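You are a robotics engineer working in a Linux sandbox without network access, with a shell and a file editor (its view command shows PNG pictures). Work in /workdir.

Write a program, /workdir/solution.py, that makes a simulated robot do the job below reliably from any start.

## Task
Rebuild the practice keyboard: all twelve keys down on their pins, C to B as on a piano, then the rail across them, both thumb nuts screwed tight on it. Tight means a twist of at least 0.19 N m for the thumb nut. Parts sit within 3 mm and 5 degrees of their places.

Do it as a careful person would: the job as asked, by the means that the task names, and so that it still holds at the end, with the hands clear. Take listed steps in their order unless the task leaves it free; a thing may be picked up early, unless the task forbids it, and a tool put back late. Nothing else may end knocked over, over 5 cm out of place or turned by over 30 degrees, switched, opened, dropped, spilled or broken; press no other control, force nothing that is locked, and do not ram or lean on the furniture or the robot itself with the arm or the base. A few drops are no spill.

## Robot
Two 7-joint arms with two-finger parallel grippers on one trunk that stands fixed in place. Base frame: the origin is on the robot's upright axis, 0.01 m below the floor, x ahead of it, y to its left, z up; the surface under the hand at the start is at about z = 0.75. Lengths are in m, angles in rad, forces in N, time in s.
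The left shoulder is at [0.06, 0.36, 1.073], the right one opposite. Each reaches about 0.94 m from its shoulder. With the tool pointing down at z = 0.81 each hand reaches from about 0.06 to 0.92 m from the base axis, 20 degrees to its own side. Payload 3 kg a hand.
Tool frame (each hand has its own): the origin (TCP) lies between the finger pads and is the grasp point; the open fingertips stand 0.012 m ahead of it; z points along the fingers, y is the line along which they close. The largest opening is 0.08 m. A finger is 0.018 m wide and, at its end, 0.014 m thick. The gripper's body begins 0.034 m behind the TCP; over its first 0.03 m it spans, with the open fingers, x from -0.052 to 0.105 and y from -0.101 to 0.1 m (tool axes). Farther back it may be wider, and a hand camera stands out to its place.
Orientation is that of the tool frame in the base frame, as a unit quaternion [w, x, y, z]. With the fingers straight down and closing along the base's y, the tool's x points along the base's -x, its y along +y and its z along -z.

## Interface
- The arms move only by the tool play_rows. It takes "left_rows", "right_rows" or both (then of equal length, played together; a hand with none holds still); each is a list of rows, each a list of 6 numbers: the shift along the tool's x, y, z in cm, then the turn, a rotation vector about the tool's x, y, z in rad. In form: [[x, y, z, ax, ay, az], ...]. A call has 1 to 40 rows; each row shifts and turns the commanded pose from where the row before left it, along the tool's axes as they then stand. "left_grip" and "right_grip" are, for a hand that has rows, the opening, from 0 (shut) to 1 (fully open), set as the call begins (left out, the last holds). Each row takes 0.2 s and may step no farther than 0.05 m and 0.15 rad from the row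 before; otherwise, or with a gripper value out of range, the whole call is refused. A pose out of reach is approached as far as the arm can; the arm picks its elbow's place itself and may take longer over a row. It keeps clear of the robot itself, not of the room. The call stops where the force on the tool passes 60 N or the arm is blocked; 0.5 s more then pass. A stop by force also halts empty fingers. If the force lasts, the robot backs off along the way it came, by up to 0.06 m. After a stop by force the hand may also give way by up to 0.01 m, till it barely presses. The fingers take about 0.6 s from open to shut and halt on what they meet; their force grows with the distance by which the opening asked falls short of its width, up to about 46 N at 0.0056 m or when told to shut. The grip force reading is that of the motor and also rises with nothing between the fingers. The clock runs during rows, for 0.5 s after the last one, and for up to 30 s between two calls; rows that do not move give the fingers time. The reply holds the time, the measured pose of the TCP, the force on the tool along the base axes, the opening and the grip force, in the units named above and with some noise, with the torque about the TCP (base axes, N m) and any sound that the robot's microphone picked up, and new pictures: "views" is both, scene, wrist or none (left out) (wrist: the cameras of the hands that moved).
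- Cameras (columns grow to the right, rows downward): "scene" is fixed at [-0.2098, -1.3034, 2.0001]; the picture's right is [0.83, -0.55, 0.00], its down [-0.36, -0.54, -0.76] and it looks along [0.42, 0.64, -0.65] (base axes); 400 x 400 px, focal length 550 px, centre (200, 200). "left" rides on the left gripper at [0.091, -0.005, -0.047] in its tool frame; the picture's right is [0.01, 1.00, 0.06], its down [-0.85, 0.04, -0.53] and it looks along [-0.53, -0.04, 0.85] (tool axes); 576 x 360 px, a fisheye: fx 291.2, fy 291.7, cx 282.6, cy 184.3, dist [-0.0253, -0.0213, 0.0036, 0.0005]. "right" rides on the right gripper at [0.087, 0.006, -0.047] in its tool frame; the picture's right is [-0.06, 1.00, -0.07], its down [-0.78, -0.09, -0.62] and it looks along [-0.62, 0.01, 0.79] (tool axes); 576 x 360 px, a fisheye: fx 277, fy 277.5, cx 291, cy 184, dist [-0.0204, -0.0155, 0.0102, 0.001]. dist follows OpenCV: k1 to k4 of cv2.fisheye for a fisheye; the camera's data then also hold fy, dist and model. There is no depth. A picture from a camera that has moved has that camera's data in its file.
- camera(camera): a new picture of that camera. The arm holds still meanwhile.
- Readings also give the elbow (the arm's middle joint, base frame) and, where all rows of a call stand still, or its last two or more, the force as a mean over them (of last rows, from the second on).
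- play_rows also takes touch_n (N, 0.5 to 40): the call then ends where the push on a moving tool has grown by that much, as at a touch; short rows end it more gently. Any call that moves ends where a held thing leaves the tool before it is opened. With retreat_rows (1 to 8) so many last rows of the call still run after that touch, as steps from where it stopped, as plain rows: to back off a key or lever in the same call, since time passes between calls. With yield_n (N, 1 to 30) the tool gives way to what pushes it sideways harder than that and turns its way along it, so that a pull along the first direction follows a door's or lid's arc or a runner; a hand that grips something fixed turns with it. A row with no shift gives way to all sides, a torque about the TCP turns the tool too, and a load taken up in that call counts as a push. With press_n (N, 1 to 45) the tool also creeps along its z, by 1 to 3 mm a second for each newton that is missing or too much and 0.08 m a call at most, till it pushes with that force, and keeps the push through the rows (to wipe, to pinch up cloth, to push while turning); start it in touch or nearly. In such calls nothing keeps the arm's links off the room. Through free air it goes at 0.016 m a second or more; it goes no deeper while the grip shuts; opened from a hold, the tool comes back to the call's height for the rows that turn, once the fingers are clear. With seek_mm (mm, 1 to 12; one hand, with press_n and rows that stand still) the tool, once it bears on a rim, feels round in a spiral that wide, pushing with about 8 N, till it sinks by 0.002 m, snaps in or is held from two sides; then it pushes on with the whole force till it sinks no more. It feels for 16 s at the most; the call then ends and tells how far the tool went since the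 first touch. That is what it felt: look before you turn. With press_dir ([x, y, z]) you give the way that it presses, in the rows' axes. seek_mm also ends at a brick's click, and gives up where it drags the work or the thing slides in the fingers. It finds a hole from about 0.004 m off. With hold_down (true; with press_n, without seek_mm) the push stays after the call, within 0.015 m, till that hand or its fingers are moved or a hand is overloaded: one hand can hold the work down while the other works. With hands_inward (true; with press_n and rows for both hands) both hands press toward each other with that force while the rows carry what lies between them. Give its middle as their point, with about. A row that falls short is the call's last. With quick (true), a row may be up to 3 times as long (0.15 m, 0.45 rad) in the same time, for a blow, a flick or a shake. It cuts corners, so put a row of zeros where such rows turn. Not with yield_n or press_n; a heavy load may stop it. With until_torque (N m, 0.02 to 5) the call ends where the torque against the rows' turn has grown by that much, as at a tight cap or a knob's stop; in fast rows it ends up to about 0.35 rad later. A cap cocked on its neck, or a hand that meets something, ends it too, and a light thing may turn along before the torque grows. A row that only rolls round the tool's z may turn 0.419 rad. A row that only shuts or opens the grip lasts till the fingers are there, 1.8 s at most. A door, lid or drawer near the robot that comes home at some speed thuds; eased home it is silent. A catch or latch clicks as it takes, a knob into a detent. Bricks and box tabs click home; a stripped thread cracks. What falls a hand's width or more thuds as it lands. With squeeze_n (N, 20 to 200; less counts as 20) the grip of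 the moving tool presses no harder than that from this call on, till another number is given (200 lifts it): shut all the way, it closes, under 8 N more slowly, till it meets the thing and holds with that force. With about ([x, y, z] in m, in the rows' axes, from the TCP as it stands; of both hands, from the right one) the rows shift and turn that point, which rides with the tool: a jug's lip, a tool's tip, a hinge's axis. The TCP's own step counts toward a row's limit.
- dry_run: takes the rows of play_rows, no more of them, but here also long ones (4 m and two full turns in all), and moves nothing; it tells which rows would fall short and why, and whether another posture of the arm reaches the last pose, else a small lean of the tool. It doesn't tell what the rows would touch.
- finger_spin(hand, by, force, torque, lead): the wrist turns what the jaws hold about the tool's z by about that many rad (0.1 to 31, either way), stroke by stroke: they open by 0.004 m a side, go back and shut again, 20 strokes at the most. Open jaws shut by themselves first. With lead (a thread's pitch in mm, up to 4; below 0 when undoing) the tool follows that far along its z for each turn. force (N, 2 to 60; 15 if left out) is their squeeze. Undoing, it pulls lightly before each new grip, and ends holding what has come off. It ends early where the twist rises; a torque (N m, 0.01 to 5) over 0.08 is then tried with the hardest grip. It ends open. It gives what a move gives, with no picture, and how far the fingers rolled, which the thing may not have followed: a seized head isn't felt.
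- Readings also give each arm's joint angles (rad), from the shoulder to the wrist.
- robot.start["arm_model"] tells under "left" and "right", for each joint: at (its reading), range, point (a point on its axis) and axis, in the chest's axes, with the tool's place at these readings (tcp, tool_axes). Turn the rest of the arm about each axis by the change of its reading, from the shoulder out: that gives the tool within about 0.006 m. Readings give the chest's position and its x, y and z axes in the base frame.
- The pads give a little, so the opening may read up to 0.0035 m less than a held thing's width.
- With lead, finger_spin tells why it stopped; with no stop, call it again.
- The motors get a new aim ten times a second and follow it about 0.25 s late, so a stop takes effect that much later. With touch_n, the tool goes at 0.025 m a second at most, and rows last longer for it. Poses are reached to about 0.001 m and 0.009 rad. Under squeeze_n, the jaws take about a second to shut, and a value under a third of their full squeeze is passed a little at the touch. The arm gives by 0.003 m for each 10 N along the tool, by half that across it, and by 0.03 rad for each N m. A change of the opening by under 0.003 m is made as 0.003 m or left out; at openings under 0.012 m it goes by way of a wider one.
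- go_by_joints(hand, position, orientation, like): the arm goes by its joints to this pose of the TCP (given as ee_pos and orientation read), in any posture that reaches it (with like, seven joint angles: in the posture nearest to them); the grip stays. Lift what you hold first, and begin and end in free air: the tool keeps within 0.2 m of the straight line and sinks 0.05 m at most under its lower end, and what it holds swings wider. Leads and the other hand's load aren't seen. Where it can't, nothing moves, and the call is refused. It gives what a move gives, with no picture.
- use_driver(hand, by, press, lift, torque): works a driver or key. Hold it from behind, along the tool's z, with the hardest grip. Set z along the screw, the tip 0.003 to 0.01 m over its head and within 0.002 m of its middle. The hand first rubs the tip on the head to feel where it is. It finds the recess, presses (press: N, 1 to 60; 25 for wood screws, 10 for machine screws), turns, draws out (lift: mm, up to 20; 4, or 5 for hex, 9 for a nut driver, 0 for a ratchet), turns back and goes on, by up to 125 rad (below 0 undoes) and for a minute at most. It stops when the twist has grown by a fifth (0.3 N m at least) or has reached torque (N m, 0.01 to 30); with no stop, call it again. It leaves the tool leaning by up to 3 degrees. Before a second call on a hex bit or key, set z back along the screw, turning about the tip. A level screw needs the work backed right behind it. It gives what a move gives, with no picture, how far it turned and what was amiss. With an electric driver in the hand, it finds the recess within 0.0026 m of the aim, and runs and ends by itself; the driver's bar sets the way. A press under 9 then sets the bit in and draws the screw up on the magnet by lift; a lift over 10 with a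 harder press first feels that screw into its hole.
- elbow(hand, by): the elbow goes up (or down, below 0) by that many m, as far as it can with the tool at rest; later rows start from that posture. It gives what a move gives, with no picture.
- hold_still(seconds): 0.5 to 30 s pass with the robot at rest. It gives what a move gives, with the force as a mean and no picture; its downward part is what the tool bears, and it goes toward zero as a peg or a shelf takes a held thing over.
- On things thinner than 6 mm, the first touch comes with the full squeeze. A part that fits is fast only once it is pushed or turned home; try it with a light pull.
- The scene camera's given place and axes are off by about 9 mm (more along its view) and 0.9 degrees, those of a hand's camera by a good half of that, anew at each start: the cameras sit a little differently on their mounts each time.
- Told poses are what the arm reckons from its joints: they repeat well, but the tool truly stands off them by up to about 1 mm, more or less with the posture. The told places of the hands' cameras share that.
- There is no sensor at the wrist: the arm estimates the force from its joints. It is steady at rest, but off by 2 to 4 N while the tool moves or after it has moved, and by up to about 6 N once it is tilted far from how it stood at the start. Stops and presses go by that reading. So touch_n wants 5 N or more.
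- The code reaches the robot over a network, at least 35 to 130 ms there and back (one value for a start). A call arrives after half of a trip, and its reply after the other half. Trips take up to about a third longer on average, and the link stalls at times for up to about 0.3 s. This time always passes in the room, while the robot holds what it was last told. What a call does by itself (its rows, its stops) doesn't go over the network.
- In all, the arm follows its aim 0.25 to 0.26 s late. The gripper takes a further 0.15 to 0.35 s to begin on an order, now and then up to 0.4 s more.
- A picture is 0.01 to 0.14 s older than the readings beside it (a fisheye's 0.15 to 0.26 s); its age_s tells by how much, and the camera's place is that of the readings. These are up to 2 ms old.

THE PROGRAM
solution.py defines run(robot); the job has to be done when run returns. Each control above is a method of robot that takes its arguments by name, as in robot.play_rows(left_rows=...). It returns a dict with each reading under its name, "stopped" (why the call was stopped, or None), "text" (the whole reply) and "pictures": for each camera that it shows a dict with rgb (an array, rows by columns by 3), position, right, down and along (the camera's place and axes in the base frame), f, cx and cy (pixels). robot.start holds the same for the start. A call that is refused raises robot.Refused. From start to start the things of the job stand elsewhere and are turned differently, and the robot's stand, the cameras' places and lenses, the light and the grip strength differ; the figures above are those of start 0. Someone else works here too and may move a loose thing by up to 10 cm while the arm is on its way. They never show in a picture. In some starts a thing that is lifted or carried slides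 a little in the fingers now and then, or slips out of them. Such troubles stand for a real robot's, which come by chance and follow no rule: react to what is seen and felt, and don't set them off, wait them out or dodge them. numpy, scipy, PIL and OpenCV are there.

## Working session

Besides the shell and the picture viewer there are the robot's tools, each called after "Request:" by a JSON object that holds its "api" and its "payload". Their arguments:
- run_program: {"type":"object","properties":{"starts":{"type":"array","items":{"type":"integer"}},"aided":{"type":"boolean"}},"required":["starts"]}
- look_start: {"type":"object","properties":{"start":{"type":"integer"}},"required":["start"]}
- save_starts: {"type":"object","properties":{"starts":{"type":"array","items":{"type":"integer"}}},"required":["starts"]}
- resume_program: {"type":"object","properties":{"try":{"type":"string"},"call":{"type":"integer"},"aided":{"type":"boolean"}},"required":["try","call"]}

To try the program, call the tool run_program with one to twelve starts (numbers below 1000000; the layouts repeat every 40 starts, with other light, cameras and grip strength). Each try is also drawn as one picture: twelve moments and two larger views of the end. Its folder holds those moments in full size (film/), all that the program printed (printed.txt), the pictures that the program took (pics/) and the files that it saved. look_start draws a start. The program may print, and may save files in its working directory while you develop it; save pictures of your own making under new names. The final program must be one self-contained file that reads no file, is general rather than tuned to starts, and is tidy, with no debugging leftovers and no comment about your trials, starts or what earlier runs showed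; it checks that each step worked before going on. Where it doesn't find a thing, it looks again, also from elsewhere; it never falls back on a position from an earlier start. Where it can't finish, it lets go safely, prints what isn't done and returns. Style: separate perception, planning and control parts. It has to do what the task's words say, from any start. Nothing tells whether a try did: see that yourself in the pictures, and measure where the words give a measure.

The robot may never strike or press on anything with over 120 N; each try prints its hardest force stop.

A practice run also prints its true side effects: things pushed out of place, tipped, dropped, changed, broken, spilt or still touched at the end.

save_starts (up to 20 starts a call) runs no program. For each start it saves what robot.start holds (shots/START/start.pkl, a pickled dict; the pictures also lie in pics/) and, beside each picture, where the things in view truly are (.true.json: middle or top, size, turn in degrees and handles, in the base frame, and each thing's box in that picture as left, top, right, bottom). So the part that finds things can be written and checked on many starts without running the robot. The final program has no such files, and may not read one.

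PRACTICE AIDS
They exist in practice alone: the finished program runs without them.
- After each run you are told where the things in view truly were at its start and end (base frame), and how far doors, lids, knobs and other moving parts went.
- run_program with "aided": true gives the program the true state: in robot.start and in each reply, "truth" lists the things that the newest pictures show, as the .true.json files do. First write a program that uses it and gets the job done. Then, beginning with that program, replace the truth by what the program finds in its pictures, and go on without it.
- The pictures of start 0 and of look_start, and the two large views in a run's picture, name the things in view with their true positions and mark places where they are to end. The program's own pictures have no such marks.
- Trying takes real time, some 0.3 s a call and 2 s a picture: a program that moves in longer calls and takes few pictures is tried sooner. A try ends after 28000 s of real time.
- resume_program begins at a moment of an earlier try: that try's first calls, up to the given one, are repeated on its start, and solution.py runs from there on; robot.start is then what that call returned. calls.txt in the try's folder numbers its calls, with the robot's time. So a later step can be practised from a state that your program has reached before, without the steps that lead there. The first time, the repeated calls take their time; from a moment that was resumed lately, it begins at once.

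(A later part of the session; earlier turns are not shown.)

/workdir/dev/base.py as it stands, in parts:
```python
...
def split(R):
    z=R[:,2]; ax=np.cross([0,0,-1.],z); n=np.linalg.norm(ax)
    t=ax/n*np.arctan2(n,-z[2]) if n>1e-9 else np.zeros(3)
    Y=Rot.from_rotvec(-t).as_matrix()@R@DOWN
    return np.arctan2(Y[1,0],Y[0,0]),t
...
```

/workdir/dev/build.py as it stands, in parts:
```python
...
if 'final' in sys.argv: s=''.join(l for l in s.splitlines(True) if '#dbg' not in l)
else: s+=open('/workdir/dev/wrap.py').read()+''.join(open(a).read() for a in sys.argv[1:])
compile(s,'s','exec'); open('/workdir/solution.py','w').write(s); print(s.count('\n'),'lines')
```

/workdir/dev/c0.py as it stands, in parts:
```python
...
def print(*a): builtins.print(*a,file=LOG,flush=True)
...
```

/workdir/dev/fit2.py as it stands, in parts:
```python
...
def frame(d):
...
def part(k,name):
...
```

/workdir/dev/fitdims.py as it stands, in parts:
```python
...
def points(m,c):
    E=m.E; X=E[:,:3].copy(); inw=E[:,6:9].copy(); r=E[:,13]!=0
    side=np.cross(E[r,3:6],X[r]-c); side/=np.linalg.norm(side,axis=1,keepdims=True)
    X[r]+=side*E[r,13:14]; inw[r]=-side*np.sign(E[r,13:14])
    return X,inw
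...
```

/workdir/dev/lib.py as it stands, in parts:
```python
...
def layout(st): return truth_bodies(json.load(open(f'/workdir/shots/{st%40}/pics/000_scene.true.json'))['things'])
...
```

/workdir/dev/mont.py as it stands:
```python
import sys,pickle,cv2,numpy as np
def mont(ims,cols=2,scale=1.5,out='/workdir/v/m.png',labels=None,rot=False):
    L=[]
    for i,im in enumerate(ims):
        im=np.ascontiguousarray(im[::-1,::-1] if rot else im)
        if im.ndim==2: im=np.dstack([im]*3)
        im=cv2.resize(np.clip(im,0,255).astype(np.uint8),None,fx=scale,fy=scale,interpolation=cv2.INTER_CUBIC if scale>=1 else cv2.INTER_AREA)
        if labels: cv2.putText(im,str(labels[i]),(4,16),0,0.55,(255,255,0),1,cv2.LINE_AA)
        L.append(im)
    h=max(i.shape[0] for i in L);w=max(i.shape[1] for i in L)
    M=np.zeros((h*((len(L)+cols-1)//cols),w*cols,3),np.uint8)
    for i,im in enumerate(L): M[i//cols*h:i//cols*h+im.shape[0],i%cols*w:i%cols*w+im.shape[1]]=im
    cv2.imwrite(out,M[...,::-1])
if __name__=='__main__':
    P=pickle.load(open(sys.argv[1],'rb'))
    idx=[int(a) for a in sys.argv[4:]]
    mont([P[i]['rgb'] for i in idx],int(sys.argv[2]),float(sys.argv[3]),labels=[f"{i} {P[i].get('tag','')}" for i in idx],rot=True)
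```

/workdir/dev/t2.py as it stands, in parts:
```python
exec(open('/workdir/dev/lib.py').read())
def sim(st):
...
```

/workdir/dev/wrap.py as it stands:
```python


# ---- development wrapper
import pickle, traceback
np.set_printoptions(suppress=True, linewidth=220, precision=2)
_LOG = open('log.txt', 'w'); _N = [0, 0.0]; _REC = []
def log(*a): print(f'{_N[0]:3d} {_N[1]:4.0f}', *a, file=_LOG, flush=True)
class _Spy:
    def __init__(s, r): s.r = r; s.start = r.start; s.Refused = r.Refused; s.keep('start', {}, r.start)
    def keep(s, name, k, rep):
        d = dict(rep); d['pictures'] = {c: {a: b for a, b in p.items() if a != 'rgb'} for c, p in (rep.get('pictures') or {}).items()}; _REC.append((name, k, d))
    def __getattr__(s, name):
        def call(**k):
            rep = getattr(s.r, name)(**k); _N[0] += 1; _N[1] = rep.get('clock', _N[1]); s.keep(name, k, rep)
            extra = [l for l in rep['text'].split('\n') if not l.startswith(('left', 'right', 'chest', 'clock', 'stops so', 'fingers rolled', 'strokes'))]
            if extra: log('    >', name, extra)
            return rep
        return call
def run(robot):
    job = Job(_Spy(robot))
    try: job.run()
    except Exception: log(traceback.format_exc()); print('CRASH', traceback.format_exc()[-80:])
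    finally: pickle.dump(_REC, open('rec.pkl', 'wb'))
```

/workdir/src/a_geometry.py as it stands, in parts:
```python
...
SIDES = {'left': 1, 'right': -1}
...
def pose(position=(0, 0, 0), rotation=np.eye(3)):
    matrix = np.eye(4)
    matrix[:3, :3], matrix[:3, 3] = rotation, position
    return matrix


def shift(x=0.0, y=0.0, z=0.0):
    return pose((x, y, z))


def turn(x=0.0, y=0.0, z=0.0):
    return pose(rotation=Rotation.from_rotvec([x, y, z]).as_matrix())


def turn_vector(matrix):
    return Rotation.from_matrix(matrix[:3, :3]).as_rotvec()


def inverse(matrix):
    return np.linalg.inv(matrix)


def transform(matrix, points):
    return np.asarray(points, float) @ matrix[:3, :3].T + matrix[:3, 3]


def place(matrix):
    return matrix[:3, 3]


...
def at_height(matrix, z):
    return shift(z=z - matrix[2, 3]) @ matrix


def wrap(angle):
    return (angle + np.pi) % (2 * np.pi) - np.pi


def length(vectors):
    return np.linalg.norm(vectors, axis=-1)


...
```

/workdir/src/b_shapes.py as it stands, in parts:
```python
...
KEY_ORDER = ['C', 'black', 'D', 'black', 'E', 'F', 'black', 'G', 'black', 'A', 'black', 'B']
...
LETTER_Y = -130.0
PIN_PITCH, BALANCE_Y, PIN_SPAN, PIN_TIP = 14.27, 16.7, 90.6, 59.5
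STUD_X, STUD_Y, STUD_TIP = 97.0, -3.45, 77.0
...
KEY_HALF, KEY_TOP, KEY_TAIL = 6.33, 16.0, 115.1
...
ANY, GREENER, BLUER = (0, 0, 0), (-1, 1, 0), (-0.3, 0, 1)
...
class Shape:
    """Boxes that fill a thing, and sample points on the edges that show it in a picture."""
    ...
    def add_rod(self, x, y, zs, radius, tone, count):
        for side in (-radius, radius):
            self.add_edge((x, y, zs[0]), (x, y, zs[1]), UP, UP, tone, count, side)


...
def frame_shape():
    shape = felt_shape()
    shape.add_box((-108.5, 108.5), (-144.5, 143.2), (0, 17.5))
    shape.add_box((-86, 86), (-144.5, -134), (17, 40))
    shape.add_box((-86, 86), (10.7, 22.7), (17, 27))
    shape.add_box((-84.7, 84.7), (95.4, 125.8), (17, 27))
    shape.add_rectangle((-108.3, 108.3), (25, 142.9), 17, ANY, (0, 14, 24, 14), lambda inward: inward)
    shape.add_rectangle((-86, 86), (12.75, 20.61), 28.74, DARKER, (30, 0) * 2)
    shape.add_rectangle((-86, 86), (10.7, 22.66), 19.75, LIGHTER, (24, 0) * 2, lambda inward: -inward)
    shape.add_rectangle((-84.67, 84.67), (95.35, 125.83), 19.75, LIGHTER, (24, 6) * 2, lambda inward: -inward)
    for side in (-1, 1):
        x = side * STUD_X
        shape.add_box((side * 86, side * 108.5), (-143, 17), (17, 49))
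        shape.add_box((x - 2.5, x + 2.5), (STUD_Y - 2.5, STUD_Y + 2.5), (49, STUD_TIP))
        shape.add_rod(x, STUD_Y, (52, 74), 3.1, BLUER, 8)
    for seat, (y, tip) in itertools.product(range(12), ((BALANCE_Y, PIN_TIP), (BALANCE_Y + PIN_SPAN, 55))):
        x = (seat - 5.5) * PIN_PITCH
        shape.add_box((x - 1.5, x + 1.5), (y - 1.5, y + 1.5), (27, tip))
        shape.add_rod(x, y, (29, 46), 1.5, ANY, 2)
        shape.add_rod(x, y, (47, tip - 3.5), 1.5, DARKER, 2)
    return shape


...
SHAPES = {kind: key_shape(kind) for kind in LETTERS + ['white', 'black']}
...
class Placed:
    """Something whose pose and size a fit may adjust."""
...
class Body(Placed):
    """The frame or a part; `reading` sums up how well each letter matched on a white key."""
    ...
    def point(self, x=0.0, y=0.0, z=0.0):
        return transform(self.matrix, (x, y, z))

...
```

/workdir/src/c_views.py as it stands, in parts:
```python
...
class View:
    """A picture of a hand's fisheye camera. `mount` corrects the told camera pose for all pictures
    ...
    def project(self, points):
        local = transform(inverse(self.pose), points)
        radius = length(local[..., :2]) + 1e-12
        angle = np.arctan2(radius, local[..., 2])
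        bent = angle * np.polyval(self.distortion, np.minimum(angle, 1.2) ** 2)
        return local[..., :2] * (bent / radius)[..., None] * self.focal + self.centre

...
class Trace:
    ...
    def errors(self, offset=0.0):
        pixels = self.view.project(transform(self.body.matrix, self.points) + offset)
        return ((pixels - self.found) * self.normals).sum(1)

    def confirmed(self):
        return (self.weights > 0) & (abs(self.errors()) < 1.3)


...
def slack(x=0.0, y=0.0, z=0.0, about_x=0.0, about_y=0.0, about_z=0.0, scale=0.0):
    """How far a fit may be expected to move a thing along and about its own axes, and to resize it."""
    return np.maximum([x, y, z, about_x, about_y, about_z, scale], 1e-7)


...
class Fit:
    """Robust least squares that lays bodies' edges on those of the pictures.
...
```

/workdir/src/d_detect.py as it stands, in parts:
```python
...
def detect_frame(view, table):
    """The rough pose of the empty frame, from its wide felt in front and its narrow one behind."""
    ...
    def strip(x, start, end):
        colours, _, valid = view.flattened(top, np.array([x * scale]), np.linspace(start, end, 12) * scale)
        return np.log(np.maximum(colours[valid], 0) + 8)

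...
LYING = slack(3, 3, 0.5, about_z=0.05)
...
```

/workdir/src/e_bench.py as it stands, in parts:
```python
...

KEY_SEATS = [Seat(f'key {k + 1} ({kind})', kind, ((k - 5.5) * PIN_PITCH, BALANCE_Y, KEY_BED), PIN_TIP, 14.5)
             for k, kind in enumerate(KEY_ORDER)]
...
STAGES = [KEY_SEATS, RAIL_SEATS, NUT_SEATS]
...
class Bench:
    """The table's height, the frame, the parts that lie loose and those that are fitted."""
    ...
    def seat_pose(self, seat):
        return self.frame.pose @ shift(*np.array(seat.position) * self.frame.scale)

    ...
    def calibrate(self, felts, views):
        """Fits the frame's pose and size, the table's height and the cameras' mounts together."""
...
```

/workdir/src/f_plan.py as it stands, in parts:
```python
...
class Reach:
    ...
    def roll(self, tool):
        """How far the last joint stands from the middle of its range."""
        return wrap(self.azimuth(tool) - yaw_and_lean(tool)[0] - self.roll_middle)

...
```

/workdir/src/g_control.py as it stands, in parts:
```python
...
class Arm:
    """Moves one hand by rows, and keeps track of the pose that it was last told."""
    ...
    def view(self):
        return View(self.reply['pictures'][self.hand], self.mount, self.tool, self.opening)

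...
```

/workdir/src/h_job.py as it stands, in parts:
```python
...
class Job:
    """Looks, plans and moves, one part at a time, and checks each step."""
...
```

```bash
cd /workdir && grep -v 'found\|follow' runs/010_start0/log.txt | cut -c1-190; grep follow runs/010_start0/log.txt | tail -4;  grep -v 'found\|follow' runs/010_start2/log.txt | cut -c1-190 | tail -14
cat >> dev/lib.py <<'E'
def load(run):
    d=glob.glob(f'/workdir/runs/{run}')[0]; R=pickle.load(open(d+'/rec.pkl','rb'))
    for i,(n,k,r) in enumerate(R):
        for c,p in r['pictures'].items(): p['rgb']=cv2.imread(f'{d}/pics/{i:03d}_{c}.png')[...,::-1].copy()
    return R
class Done(BaseException): pass
class Replay:
    class Refused(Exception): pass
    def __init__(s,run,upto=10**6): s.R=load(run); s.start=s.R[0][2]; s.i=0; s.upto=upto
    def __getattr__(s,name):
        def call(**k):
            s.i+=1
            if s.i>s.upto or s.i>=len(s.R): raise Done
            while s.R[s.i][1].get('views')!=k.get('views') and 'views' in k: s.i+=1
            if 'views' in s.R[s.i][1] and 'views' not in k: s.i-=1
            return s.R[s.i][2]
        return call
def replay(run,upto=10**6):
    job=Job(Replay(run,upto))
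    try: job.run()
    except Done: pass
    return job
E
```

```text
 63   96 calibrated [493.36 -98.34 750.13] 0.9986535887206868 [1.   0.74 0.85 0.78 0.83 1.   1.   0.99 0.94 0.73 0.83 0.75 0.8  0.92 0.89 0.75 0.87 0.72 0.81 0.92 0.79]
 63   96 MOVE right black key 2 (black) [ 0.   29.96 17.49] (np.float64(1.5707963267948963), array([ 0., -0.,  0.])) 5 0.8
 69  117   home 0 [-0.2   0.11 -0.83] [ 1.92 -0.56  4.69]
 76  130   frame [  0.75 256.     0.75 256.  ] [ 0.35 -0.45  0.13] [ 0.04 -0.83  1.17]
 76  130   held [ 0.87 38.  ] [-0.24  0.11 -0.  ] [1.88 6.01 1.02]
 78  132   home 1 [ 0.28 -0.1  -0.04] [-0.6  -0.82  3.05]
 79  134   down 1.1 of 0.5 tips 29.5 [-0.12 -1.6   1.12] [-1.3, -1.0, 0.9]
 83  140   frame [  0.86 412.     0.87 352.  ] [0.09 0.3  0.1 ] [ 0.13  1.19 -1.17]
 83  140   seated {'key 2 (black)': (0.85, -4)}
 83  140 MOVE right black key 4 (black) [ 0.   23.97 17.49] (np.float64(-1.5707963267948963), array([ 0., -0.,  0.])) 5 0.9
 87  152   home 0 [-0.54 -0.36 -0.13] [2.32 1.62 1.22]
 94  163   frame [  0.74 290.     0.72 254.  ] [ 0.5  -0.25 -0.43] [-0.3   0.26  0.92]
 94  163   held [ 0.77 39.  ] [ 0.42  0.35 -0.34] [-1.14  3.32 -2.68]
 95  165   home 0 [-0.11 -0.19 -0.59] [ 2.43 -4.78 -3.38]
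 96  166     > play_rows ["stopped in row 4 (right hand): the force on the tool changed by as much as was asked; the commanded pose now lies on the row's line, as far along as the tool got"]
 96  166   down 23.4 of 12.5 tips 29.5 [ 0.09 -1.39 23.37] [-2.4, -3.2, 2.8]
 98  168   frame [  0.74 286.     0.72 250.  ] [-0.06 -0.16 -0.01] [ 0.04 -0.23  0.12]
 98  168   held [ 0.82 39.  ] [-0.05 -0.33  0.27] [-0.48 -1.26  1.21]
103  173   home 3 [ 0.05 -0.61  0.48] [-0.94  5.2   5.41]
104  174   down 12.5 of 12.5 tips 29.5 [-0.05 -1.61 12.54] [-3.5, -4.2, 2.5]
108  180   frame [  0.96 245.     0.99 146.  ] [-0.29  0.09  0.2 ] [ 0.16  0.59 -0.79]
108  180   seated {'key 4 (black)': (0.89, -3)}
108  180 MOVE right black key 7 (black) [ 0.   29.96 17.49] (np.float64(-1.5707963267948963), array([ 0., -0.,  0.])) 5 1.0
112  188   home 0 [-0.61  0.21 -0.93] [-1.87  2.12  3.22]
118  200   frame [  0.71 304.     0.6  213.  ] [ 0.11 -0.12 -0.51] [-0.11  0.02  0.12]
118  200   held [ 0.9 39. ] [ 0.23 -0.72 -0.61] [-9.73  1.79 -1.14]
121  203   home 2 [-0.03 -0.02 -0.35] [-2.87 -0.77  2.42]
122  205   down 1.4 of 0.5 tips 29.5 [ 0.67 -0.62  1.41] [0.0, 0.1, 1.2]
126  210   frame [  0.98 283.     0.99 139.  ] [0.07 0.11 0.22] [0.01 0.68 0.1 ]
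126  210   seated {'key 7 (black)': (1.0, -3)}
126  210 MOVE right black key 9 (black) [ 0.   53.93 17.49] (np.float64(1.5707963267948963), array([ 0., -0.,  0.])) 5 1.3
130  220   home 0 [0.5  0.36 0.17] [4.46 0.3  5.48]
136  232   frame [  0.79 302.     0.67 166.  ] [ 0.    1.03 -0.65] [-0.03  1.39 -1.9 ]
136  232   held [ 0.75 40.  ] [-0.35  0.63 -0.89] [ 6.53 -2.61 -1.77]
137  233   home 0 [-0.1   0.21  0.05] [ 2.68 -2.28 -0.7 ]
138  234   down 12.9 of 12.5 tips 29.5 [ 0.5   0.71 12.91] [0.6, 3.5, 1.3]
142  240   frame [  0.9  510.     0.86 288.  ] [-0.   -0.69  0.53] [-0.04 -0.9   1.5 ]
142  240   seated {'key 9 (black)': (0.96, 1)}
142  240 MOVE left black key 11 (black) [ 0.   29.96 17.49] (np.float64(1.5707963267948963), array([ 0., -0.,  0.])) 5 1.5
149  256   home 0 [0.55 0.02 0.37] [-4.11 -1.78 -0.79]
156  269   frame [  0.8  292.     0.61 132.  ] [-1.78  1.7  -0.5 ] [ 0.83 -0.07 -8.61]
156  269   held [ 1. 23.] [-0.25  1.14 -1.12] [ 9.55 -3.75 -1.49]
157  270   home 0 [-0.38 -0.26 -0.16] [ 3.05 -0.49 -1.84]
158  271   down 11.9 of 11.5 tips 29.5 [ 0.72  1.44 11.9 ] [-0.6, 4.3, 1.2]
162  276   frame [  0.86 538.     0.79 265.  ] [ 0.56 -1.49  0.54] [-0.33  0.48  8.59]
162  276   seated {'key 11 (black)': (0.85, 2)}
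162  276 MOVE right A key 10 (A) [ 0.   29.96 17.49] (np.float64(1.5707963267948963), array([ 0., -0.,  0.])) 5 0.8
168  290   home 0 [ 0.04 -0.33  0.27] [-2.68 -3.58  1.29]
169  292     > play_rows ["stopped in row 6 (right hand): the force on the tool changed by as much as was asked; the commanded pose now lies on the row's line, as far along as the tool got"]
169  292 SETBACK the hand met something beside the part
147  251   follow E 1.0 59 [ 0.18  1.27 -0.24]
166  285   follow B 1.0 33 [ 0.25  0.07 -0.25]
166  285   follow A 1.0 62 [ 0.07 -0.11 -0.27]
166  285   follow C 1.0 71 [-0.05 -0.29 -0.32]
 63   98 calibrated [579.09   7.8  743.57] 1.0109417597598496 [0.75 0.71 0.94 0.97 0.95 0.85 0.88 0.73 0.97 0.9  0.89 0.81 0.76 0.86 0.71 0.79 0.96 0.88 0.71 0.87 0.72 0.81 0.96 0.8 ]
 63   98 MOVE right black key 9 (black) [ 0.   30.33 17.56] (np.float64(-1.5707963267948963), array([ 0., -0.,  0.])) 5 0.8
 68  119   home 0 [-0.12  0.82  0.07] [ 0.03  2.83 -4.05]
 75  131   frame [  0.61 266.     0.61 266.  ] [ 0.13 -0.24 -0.3 ] [-0.38  0.57 -1.76]
 75  131   held [ 0.88 43.  ] [ 0.34 -0.77 -3.59] [0.22 1.85 0.8 ]
 77  132   home 1 [-0.12 -0.38  0.67] [1.28 0.61 0.64]
 78  135     > play_rows ["stopped in row 7 (right hand): the force on the tool changed by as much as was asked; the commanded pose now lies on the row's line, as far along as the tool got"]
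 78  135   down 0.4 of -0.3 tips 29.8 [-0.32 -0.18  0.39] [-1.0, 0.2, -1.0]
 82  140   frame [  0.97 230.     0.99 182.  ] [-0.6   0.97 -0.  ] [ 1.21 -0.37  1.78]
 82  140   seated {'key 9 (black)': (0.88, -1)}
 82  140 MOVE left black key 2 (black) [ 0.   30.33 17.56] (np.float64(-1.5707963267948963), array([ 0., -0.,  0.])) 5 0.8
 90  157   home 2 [0.14 0.31 0.17] [ 3.52 -4.43  5.72]
 97  171   frame [  0.65 246.     0.59 196.  ] [ 0.85 -0.51 -0.19] [ 0.37 -0.53  0.67]
 97  171 SETBACK the part and the frame were not both seen
```

```bash
cd /workdir && cat > dev/show.py <<'E'
"""show.py zoom cols run:call,call ... : replays and draws the last fit of those pictures"""
exec(open('/workdir/dev/lib.py').read())
LAST={}; _run=Fit.run; _look=Arm.look
def frun(s,*a):
    tr=_run(s,*a)
    for t in tr:
        if hasattr(t.view,'n'): LAST.setdefault(t.view.n,{})[t.body]=(t.view.project(transform(t.body.matrix,t.points)),t.confirmed())
    return tr
def look(s):
    v=_look(s); v.n=s.robot.i; return v
Fit.run=frun; Arm.look=look; z=float(sys.argv[1]); ims=[]; lab=[]
for a in sys.argv[3:]:
    run_,cs=a.split(':'); cs=[int(c) for c in cs.split(',')]; LAST.clear(); job=replay(run_,max(cs)); R=job.arms['left'].robot.R
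    for c in cs:
        im=cv2.resize(list(R[c][2]['pictures'].values())[0]['rgb'],None,fx=z,fy=z,interpolation=cv2.INTER_CUBIC)
        for uv,ok in LAST.get(c,{}).values():
            for p,o in zip(uv,ok): cv2.circle(im,tuple(((p+.5)*z).astype(int)),1,(0,255,255) if o else (255,0,255),-1)
        ims.append(im); lab.append(f'{run_}:{c}')
mont(ims,int(sys.argv[2]),1,labels=lab,rot=True)
E
python dev/show.py 1.7 2 010_start0:94,156 010_start2:75,97
cat > dev/track.py <<'E'
exec(open('/workdir/dev/lib.py').read())
R=pickle.load(open(f'runs/{sys.argv[1]}/rec.pkl','rb'))
T=lambda d,h:pose(1e3*np.array(d[h+'_ee_pos']),Rotation.from_quat(np.roll(d[h+'_orientation'],-1)).as_matrix())
aim={h:T(R[0][2],h) for h in SIDES}
for i,(n,k,d) in enumerate(R[1:],1):
    h='left' if 'left_rows' in k or k.get('hand')=='left' else 'right'; a0=aim[h]
    for row in k.get(h+'_rows',[]): aim[h]=aim[h]@shift(*10*np.array(row[:3]))@turn(*row[3:])
    if d['stopped'] or n!='play_rows': aim[h]=T(d,h)
    if int(sys.argv[2])<=i<=int(sys.argv[3]): print(i,n[:2],'T' if 'touch_n' in k else ' ','d',(place(aim[h])-place(a0)).round(1),'e',(place(T(d,h))-place(aim[h])).round(1),(1e3*turn_vector(T(d,h)@inverse(aim[h]))).round(),d[h+'_wrist_force'],d[h+'_joint angles'])
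E
python dev/track.py 010_start0 66 96
```

```text
66 pl   d [  46.4    6.4 -174.9] e [-0.4  0.6  0.6] [-4.  1.  0.] [-0.3, 0.7, 1.7] [-0.993, -0.059, 0.487, 2.768, 0.059, 0.428, 0.007]
67 pl   d [0. 0. 0.] e [-0.4  0.2 -0.2] [-2. -1.  2.] [-0.8, -0.2, 0.0] [-0.993, -0.058, 0.485, 2.768, 0.061, 0.424, 0.003]
68 pl   d [-0.1  0.8  0. ] e [-0.5 -0.2 -0.2] [-2. -1.  4.] [-0.3, 0.8, 0.6] [-0.991, -0.059, 0.485, 2.77, 0.063, 0.422, 0.003]
69 pl T d [  0.5   0.2 -76.3] e [-0.7 -0.1 -1.1] [-4. -1. -1.] [-1.1, -0.1, 0.9] [-0.953, 0.243, 0.339, 2.726, -0.417, 0.202, 0.361]
70 pl T d [  0.2  -0.1 -25.2] e [-1.3  0.6 -0.9] [-6. -0. -6.] [-0.7, 0.7, 0.5] [-0.846, 0.332, 0.208, 2.697, -0.529, 0.138, 0.449]
71 pl   d [0. 0. 0.] e [-1.3  0.3 -1. ] [ 1. -4. -6.] [-0.5, 0.7, 1.0] [-0.867, 0.335, 0.225, 2.697, -0.515, 0.136, 0.433]
72 pl   d [  0.   -0.  101.4] e [-1.2  0.1 -0.5] [-1.  4. -4.] [-0.7, 0.7, 1.6] [-1.059, -0.058, 0.555, 2.765, 0.073, 0.433, 0.003]
73 pl   d [160.3 500.4  -0. ] e [ 0.6 -0.4 -0.7] [-6.  3. -3.] [-0.5, 0.0, -0.2] [-0.185, 0.548, 0.757, 2.061, -0.559, 0.75, 1.251]
74 el   d [-0.3  0.7 -1. ] e [0. 0. 0.] [0. 0. 0.] [-1.4, 0.9, 0.3] [0.157, 0.436, 0.401, 2.082, -0.267, 0.675, 1.063]
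75 pl T d [  0.3  -0.7 -33. ] e [ 0.7 -1.1 -0.4] [ 4. -1. -3.] [-0.1, 0.8, -0.1] [0.178, 0.503, 0.368, 2.084, -0.307, 0.604, 1.087]
76 pl   d [0. 0. 0.] e [ 0.7 -1.2 -0.2] [ 4. -1. -3.] [-0.1, 0.7, -0.2] [0.178, 0.501, 0.368, 2.084, -0.307, 0.604, 1.087]
77 pl T d [-1.4  1.  -6.3] e [ 0.8 -1.  -0.1] [5. 0. 2.] [-0.4, 0.9, -0.7] [0.188, 0.517, 0.361, 2.077, -0.318, 0.606, 1.089]
78 pl   d [-0.1 -0.2 -0.1] e [ 1.  -1.1 -0.2] [ 5. -1. -1.] [-0.6, 1.0, 0.1] [0.188, 0.517, 0.36, 2.075, -0.316, 0.606, 1.096]
79 pl T d [ -0.3   0.1 -30.9] e [ 0.9 -2.7 -0.1] [ 5. -2. -4.] [-1.3, -1.0, 0.9] [0.213, 0.581, 0.326, 2.065, -0.347, 0.553, 1.115]
80 pl   d [0. 0. 0.] e [ 0.6 -1.4 -0.2] [ 5. -2. -4.] [-0.4, 1.6, 0.8] [0.215, 0.581, 0.326, 2.063, -0.347, 0.555, 1.117]
81 pl   d [-0.   0.  71.3] e [ 0.8 -1.3  0.3] [ 5. -2. -4.] [-0.5, 1.3, 0.2] [0.171, 0.428, 0.387, 2.086, -0.258, 0.679, 1.056]
82 pl   d [-77.9 -47.6 108.4] e [ 0.5 -1.6  0.7] [ 4. -1. -2.] [-0.5, 1.4, -0.4] [-0.028, 0.07, 0.518, 2.218, 0.209, 1.075, 0.698]
83 pl   d [0. 0. 0.] e [ 0.5 -1.5  0.6] [ 4. -1. -2.] [-0.5, 1.4, -0.4] [-0.028, 0.07, 0.518, 2.218, 0.209, 1.075, 0.698]
84 pl   d [  33.7 -162.4 -108.4] e [ 0.2 -1.3 -0. ] [ 4. -3.  2.] [-0.5, 1.7, -0.3] [-0.257, 0.134, 0.45, 2.531, -0.12, 0.489, -2.494]
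85 pl   d [0. 0. 0.] e [ 0.6 -0.8 -0.4] [ 2. -2. -2.] [-1.0, 1.4, 0.4] [-0.255, 0.136, 0.45, 2.529, -0.122, 0.489, -2.485]
86 pl   d [-0.6 -0.  -0. ] e [ 1.2 -0.8 -0.4] [ 2. -2. -3.] [-1.0, 1.4, 0.5] [-0.255, 0.136, 0.45, 2.529, -0.122, 0.489, -2.485]
87 pl T d [ -1.2   0.8 -76.1] e [ 0.6 -1.1 -0.6] [ 3. -5. -4.] [-0.3, 0.0, -0.2] [-0.209, 0.368, 0.354, 2.498, -0.405, 0.318, -2.279]
88 pl T d [  0.5   0.4 -25.9] e [ 0.4 -0.7 -1.3] [ 4.  1. -1.] [-0.7, 0.2, 0.8] [-0.162, 0.447, 0.295, 2.464, -0.466, 0.281, -2.236]
89 pl   d [0. 0. 0.] e [ 0.5 -0.7 -1.3] [ 4.  1. -1.] [-1.7, -0.3, 6.3] [-0.162, 0.447, 0.295, 2.464, -0.466, 0.281, -2.236]
90 pl   d [ -0.    0.  101.9] e [ 0.5 -2.  -1.7] [ 4.  1. -1.] [-0.9, 0.2, -0.3] [-0.344, 0.147, 0.536, 2.527, -0.152, 0.499, -2.47]
91 pl   d [ 32.4 182.5  -0. ] e [ 1.3 -1.7 -0.7] [ 1.  6. -3.] [-1.0, -0.1, 1.3] [-0.028, 0.401, 0.548, 2.176, -0.337, 0.649, -2.059]
92 el   d [ 0.1 -1.8 -0.8] e [0. 0. 0.] [-0. -0.  0.] [-1.6, 0.2, -0.8] [0.304, 0.347, 0.22, 2.19, -0.122, 0.616, -2.208]
93 pl T d [ -0.1   1.8 -33.8] e [ 0.8 -0.1  0.4] [-3. -4. -1.] [-1.5, 0.1, 0.8] [0.319, 0.424, 0.201, 2.183, -0.164, 0.548, -2.173]
94 pl   d [0. 0. 0.] e [ 0.8 -0.2  0.5] [-3. -4. -1.] [-1.4, 0.0, 0.7] [0.319, 0.422, 0.201, 2.183, -0.164, 0.548, -2.173]
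95 pl T d [-1.4  0.5 -7.1] e [ 0.7 -0.4 -0.1] [1. 0. 2.] [0.1, 0.3, 0.2] [0.316, 0.438, 0.204, 2.183, -0.164, 0.536, -2.18]
96 pl T d [ 0.9 -1.6 -8.1] e [0. 0. 0.] [ 0. -0.  0.] [-2.4, -3.2, 2.8] [0.318, 0.457, 0.199, 2.18, -0.176, 0.52, -2.175][ WARN:0@0.272] global loadsave.cpp:275 findDecoder imread_('/workdir/runs/010_start0/pics/003_left.png'): can't open/read file: check file path/integrity
Traceback (most recent call last):
  File "/workdir/dev/show.py", line 13, in <module>
    run_,cs=a.split(':'); cs=[int(c) for c in cs.split(',')]; LAST.clear(); job=replay(run_,max(cs)); R=job.arms['left'].robot.R
                                                                                ~~~~~~^^^^^^^^^^^^^^
  File "<string>", line 42, in replay
  File "<string>", line 32, in __init__
  File "<string>", line 27, in load
TypeError: 'NoneType' object is not subscriptable
```

View /workdir/v/m.png

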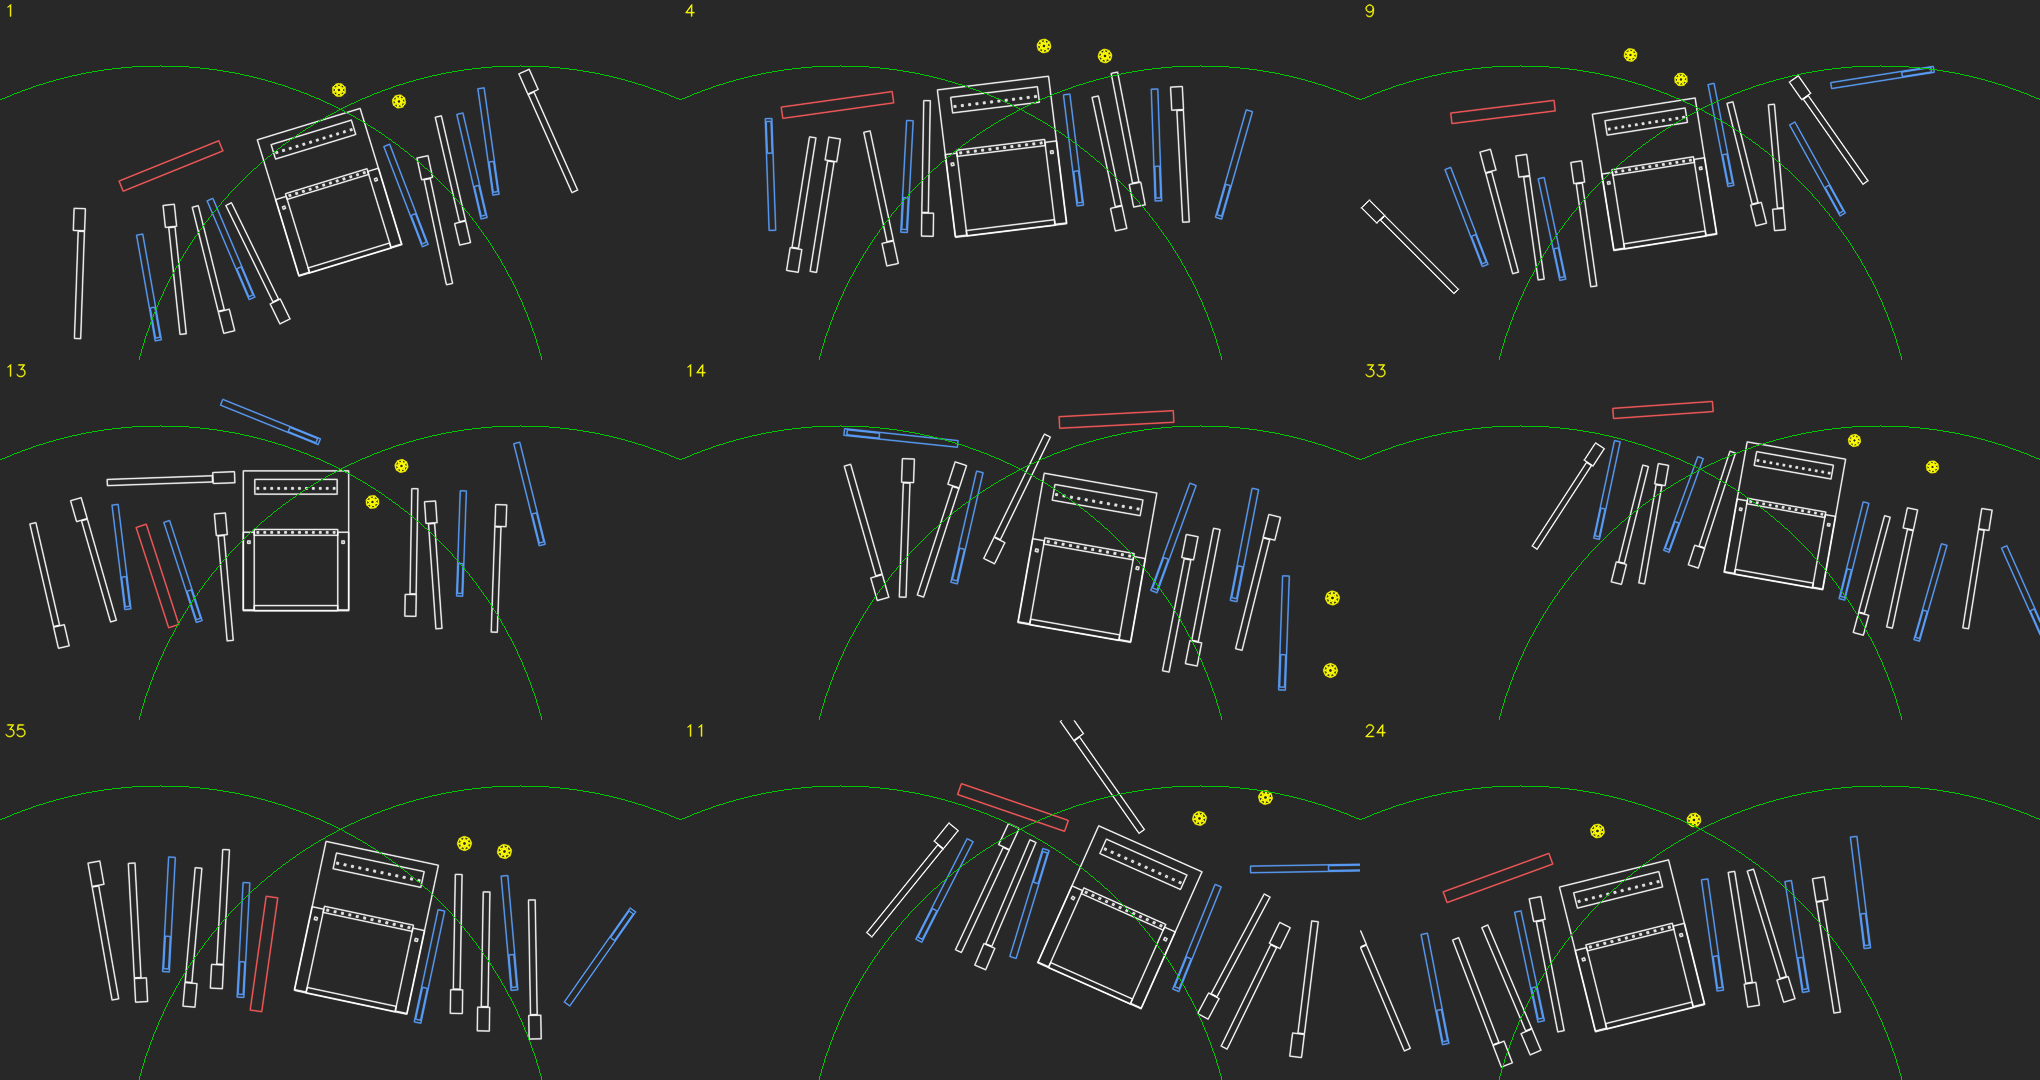

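```bash
cd /workdir && ls runs/010_start0/pics | sed -n '7,12p;$p' | tr '\n' ' '; ls runs/010_start0/pics | wc -l; python - <<'E'
s=open('dev/lib.py').read()
s=s.replace("""    for i,(n,k,r) in enumerate(R):
        for c,p in r['pictures'].items(): p['rgb']=cv2.imread(f'{d}/pics/{i:03d}_{c}.png')[...,::-1].copy()
""","""    F={c:iter(sorted(glob.glob(f'{d}/pics/*_{c}.png'),key=lambda f:int(f.split('/')[-1].split('_')[0]))) for c in('left','right','scene')}
    for i,(n,k,r) in enumerate(R):
        for c,p in r['pictures'].items(): p['rgb']=cv2.imread(next(F[c]))[...,::-1].copy()
""")
open('dev/lib.py','w').write(s)
s=open('src/b_shapes.py').read()
s=s.replace("PIN_PITCH, BALANCE_Y, PIN_SPAN, PIN_TIP = 14.27, 16.7, 90.6, 59.5","""WHITE_PITCH = 23.75
PIN_XS = WHITE_PITCH * np.r_[np.arange(0.5, 5) * 3 / 5 - 3.5, np.arange(0.5, 7) * 4 / 7 - 0.5]
BALANCE_Y, PIN_SPAN, PIN_TIP = 16.7, 90.6, 59.5""")
s=s.replace("""    for seat, (y, tip) in itertools.product(range(12), ((BALANCE_Y, PIN_TIP), (BALANCE_Y + PIN_SPAN, 55))):
        x = (seat - 5.5) * PIN_PITCH
""","""    for x, (y, tip) in itertools.product(PIN_XS, ((BALANCE_Y, PIN_TIP), (BALANCE_Y + PIN_SPAN, 55))):
""")
open('src/b_shapes.py','w').write(s)
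s=open('src/e_bench.py').read().replace("((k - 5.5) * PIN_PITCH, BALANCE_Y","(PIN_XS[k], BALANCE_Y")
open('src/e_bench.py','w').write(s)
E
cat > dev/t3.py <<'E'
exec(open('/workdir/dev/lib.py').read())
sh=Shape(); sh.add_rod(0,0,(29,50),1.5,ANY,8); SHAPES['pin']=sh
sh=Shape(); sh.add_rod(0,0,(52,74),3.1,BLUER,8); SHAPES['stud']=sh
A=[];W={};B=[]
for st in (0,4,7,14,36,37):
    Ps=pickle.load(open(f'runs/005_start{st}/pics.pkl','rb')); M={h:Placed() for h in SIDES}
    if st==0: Ps+=pickle.load(open('runs/004_start0/pics.pkl','rb'))
    V=[View(p,M[p['cam']],pose(p['tcp']*1e3,p['R']),80) for p in Ps]
    S=[v for v,p in zip(V,Ps) if p['tag']=='survey']; F=[v for v,p in zip(V,Ps) if p['tag']=='frame']
    fr=next(filter(None,[detect_frame(v,745) for v in S])); b=Bench(); b.calibrate(fr,S+F); a=[]
    for k,x,y in [('pin',x,y) for y in (BALANCE_Y,BALANCE_Y+PIN_SPAN) for x in PIN_XS]+[('stud',g*STUD_X,STUD_Y) for g in(-1,1)]:
        p=Body(fr.pose@shift(x*fr.scale,y*fr.scale),fr.scale,k); tr=Fit(F,[p],{p:slack(1,1)}).run(1,.7,.7)
        e=np.concatenate([(t.errors()*length(t.view.eye-p.point(z=40))/t.view.focal[0])[t.weights>.5] for t in tr])
        a.append([*(transform(inverse(fr.matrix),p.point())[:2]-(x,y)),np.median(e)])
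    A.append(a); print(st,place(fr.pose),round(fr.scale,4),round(layout(st)[0].scale,4))
    for i,t in enumerate(layout(st)[1:13]):
        t.pose=at_height(t.pose,b.table); t.scale=fr.scale; Vs=[v for v in V if abs(transform(inverse(t.pose),v.eye)[0])<110]
        if not Vs: continue
        tr=Fit(Vs,[t],{t:LYING},[fr]).run(4,2,1)
        e=np.concatenate([(x.errors()*length(x.view.eye-transform(t.matrix,x.points))/x.view.focal[0])[(x.weights>.5)&(abs(abs(x.points[:,0])-KEY_HALF)<.01)&(x.points[:,1]>-25)] for x in tr]); W.setdefault(i,[]).append(np.median(e))
A=np.array(A); print(np.median(A,0).T); print(A.std(0).mean(0)); print([(KEY_ORDER[i],float(np.round(np.nanmedian(w),2))) for i,w in sorted(W.items())])
E
python dev/t3.py 2>&1 | grep -v -i warn; python dev/show.py 1.7 2 010_start0:94,156 010_start2:75,97
```

```text
004_left.json 004_left.png 006_left.json 006_left.png 008_left.json 008_left.png 198_right.png 100
0 [493.2  -98.3  749.76] 0.9986 1.0
4 [668.07  36.86 746.02] 1.0294 1.0324
7 [ 553.22 -144.95  741.58] 0.9509 0.9493
14 [ 586.42 -133.71  750.57] 1.0545 1.0541
36 [547.94 -58.45 748.66] 1.0076 1.0058
37 [571.9  -12.27 739.69] 1.0538 1.0557
[[ 0.05  0.02  0.09 -0.02 -0.55 -0.32 -0.4  -0.19  0.04 -0.15 -0.03 -0.18  0.3   0.16  0.16  0.21  0.02  0.04  0.04  0.03  0.05 -0.1  -0.19 -0.14  0.03 -0.02]
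 [-0.16 -0.14 -0.15 -0.18  0.14 -0.17  0.04 -0.41 -0.16 -0.04  0.19  0.02  0.27  0.26  0.13  0.23  0.19  0.09 -0.09 -0.09  0.03 -0.02 -0.09  0.25 -0.03 -0.  ]
 [ 0.16  0.05  0.    0.   -0.01 -0.01  0.04  0.17  0.2   0.17  0.22  0.15  0.08  0.21  0.25  0.21  0.24  0.22  0.26  0.19  0.18  0.2   0.15  0.1   0.01  0.05]]
[0.17 0.24 0.08]
[('C', -0.06), ('black', 0.02), ('D', -0.01), ('black', -0.02), ('E', -0.0), ('F', 0.0), ('black', -0.03), ('G', 0.02), ('black', -0.0), ('A', -0.06), ('black', 0.06), ('B', 0.0)]
Setback: the right hand did not get there: out of reachTraceback (most recent call last):
  File "/workdir/dev/show.py", line 13, in <module>
    run_,cs=a.split(':'); cs=[int(c) for c in cs.split(',')]; LAST.clear(); job=replay(run_,max(cs)); R=job.arms['left'].robot.R
                                                                                ~~~~~~^^^^^^^^^^^^^^
  File "<string>", line 44, in replay
  File "/workdir/src/h_job.py", line 249, in run
    self.park(arm)
    ~~~~~~~~~^^^^^
  File "/workdir/src/h_job.py", line 30, in park
    self.rise(arm)
    ~~~~~~~~~^^^^^
  File "/workdir/src/h_job.py", line 26, in rise
    arm.move(at_height(arm.aim, height), step=14)
    ~~~~~~~~^^^^^^^^^^^^^^^^^^^^^^^^^^^^^^^^^^^^^
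  File "/workdir/src/g_control.py", line 75, in move
    raise Setback(f'the {self.hand} hand did not get there: {stopped or "out of reach"}')
Setback: the right hand did not get there: out of reach
```

```bash
cd /workdir && python - <<'E'
s=open('dev/wrap.py').read()
s=s.replace('''def run(robot):
    job = Job(_Spy(robot))
''','''_OV = {}; _ST = {}; _frun = Fit.run; _look = Arm.look
def _fit(s, *a):
    tr = _frun(s, *a)
    for t in tr:
        if hasattr(t.view, 'n') and len(t.points): _OV.setdefault(t.view.n, []).append((t.body.kind, t.view.project(transform(t.body.matrix, t.points)).astype(np.float32), t.confirmed(), id(t.body)))
    return tr
Fit.run = _fit
def run(robot):
    job = Job(_Spy(robot))
    def look(s):
        v = _look(s); v.n = _N[0]; b = job.bench; h = getattr(job, 'held', None)
        _ST[v.n] = dict(mounts={k: a.mount.pose for k, a in job.arms.items()}, table=b.table, frame=b.frame and (b.frame.pose, b.frame.scale), loose=[(p.kind, p.pose) for p in b.loose], fitted=[x.name for x in b.fitted], held=h and (h.part.kind, h.in_tool), free=b.free_table)
        return v
    Arm.look = look
''').replace("finally: pickle.dump(_REC, open('rec.pkl', 'wb'))","finally: pickle.dump(_REC, open('rec.pkl', 'wb')); pickle.dump((_OV, _ST), open('ov.pkl', 'wb'))")
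open('dev/wrap.py','w').write(s)
s=open('dev/lib.py').read()
s=s[:s.index('class Done')]+'''def toolof(d,h): return pose(1e3*np.array(d[h+'_ee_pos']),Rotation.from_quat(np.roll(d[h+'_orientation'],-1)).as_matrix())
class Run:
    def __init__(s,run):
        s.R=load(run); f=glob.glob(f'/workdir/runs/{run}/ov.pkl'); s.OV,s.ST=pickle.load(open(f[0],'rb')) if f else ({},{})
        s.M={h:Placed(m) for h,m in s.ST[max(s.ST)]['mounts'].items()} if s.ST else {h:Placed() for h in SIDES}
    def view(s,n):
        d=s.R[n][2]; (h,p),=d['pictures'].items(); v=View(p,s.M[h],toolof(d,h),1e3*d[h+'_opening']); v.n=n; v.hand=h; v.tool=toolof(d,h); return v
    def bench(s,n):
        st=s.ST[n]; b=Bench(); b.table=st['table']; b.frame=Body(*st['frame']); k=b.frame.scale; b.loose=[Body(p,k,kd) for kd,p in st['loose']]; b.free_table=st['free']
        b.fitted={x:Body(b.seat_pose(x),k,x.kind) for g in STAGES for x in g if x.name in st['fitted']}; return b
'''
open('dev/lib.py','w').write(s)
E
cat > dev/show.py <<'E'
"""show.py zoom cols run:call,call ... : draws the last fits of those pictures (call suffixed by - : no overlay)"""
exec(open('/workdir/dev/lib.py').read())
z=float(sys.argv[1]); ims=[]; lab=[]
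for a in sys.argv[3:]:
    name,cs=a.split(':'); r=Run(name)
    for cc in cs.split(','):
        c=int(cc.strip('-')); im=cv2.resize(list(r.R[c][2]['pictures'].values())[0]['rgb'],None,fx=z,fy=z,interpolation=cv2.INTER_CUBIC)
        for k,uv,ok,_ in {e[3]:e for e in r.OV.get(c,[]) if '-' not in cc}.values():
            for p,o in zip(uv,ok): cv2.circle(im,tuple(((p+.5)*z).astype(int)),1,(0,255,255) if o else (255,0,255),-1)
        ims.append(im); lab.append(f'{name}:{c}')
mont(ims,int(sys.argv[2]),1,labels=lab,rot=True)
E
python dev/show.py 1.3 2 010_start0:94,156 010_start2:75,97; python - <<'E'
import pickle
R=pickle.load(open('/workdir/runs/010_start2/rec.pkl','rb'))
for c in (75,97): d=R[c][2]; print(d['left_ee_pos'],d['right_ee_pos'],[t for t in d['truth'] if 'black' in t['name'] and t['centre'][2]>.8])
print([(i,R[i][2]['left_opening']) for i in range(91,98)])
E
```

```text
[0.3498, 0.5599, 1.0433] [0.6269, -0.0278, 0.8305] [{'name': 'black key', 'centre': [0.604, -0.029, 0.823], 'size': [0.012, 0.218, 0.028], 'yaw': -89.0, 'tilt': 0, 'foot_top_z': [0.808, 0.837]}]
[0.6258, 0.0746, 0.8307] [0.3515, -0.5598, 1.0454] [{'name': 'black key', 'centre': [0.603, 0.074, 0.819], 'size': [0.012, 0.218, 0.028], 'yaw': -89.0, 'tilt': 0, 'foot_top_z': [0.804, 0.833]}]
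[(91, 0.023), (92, 0.0112), (93, 0.0112), (94, 0.0112), (95, 0.0112), (96, 0.0112), (97, 0.0112)]
```

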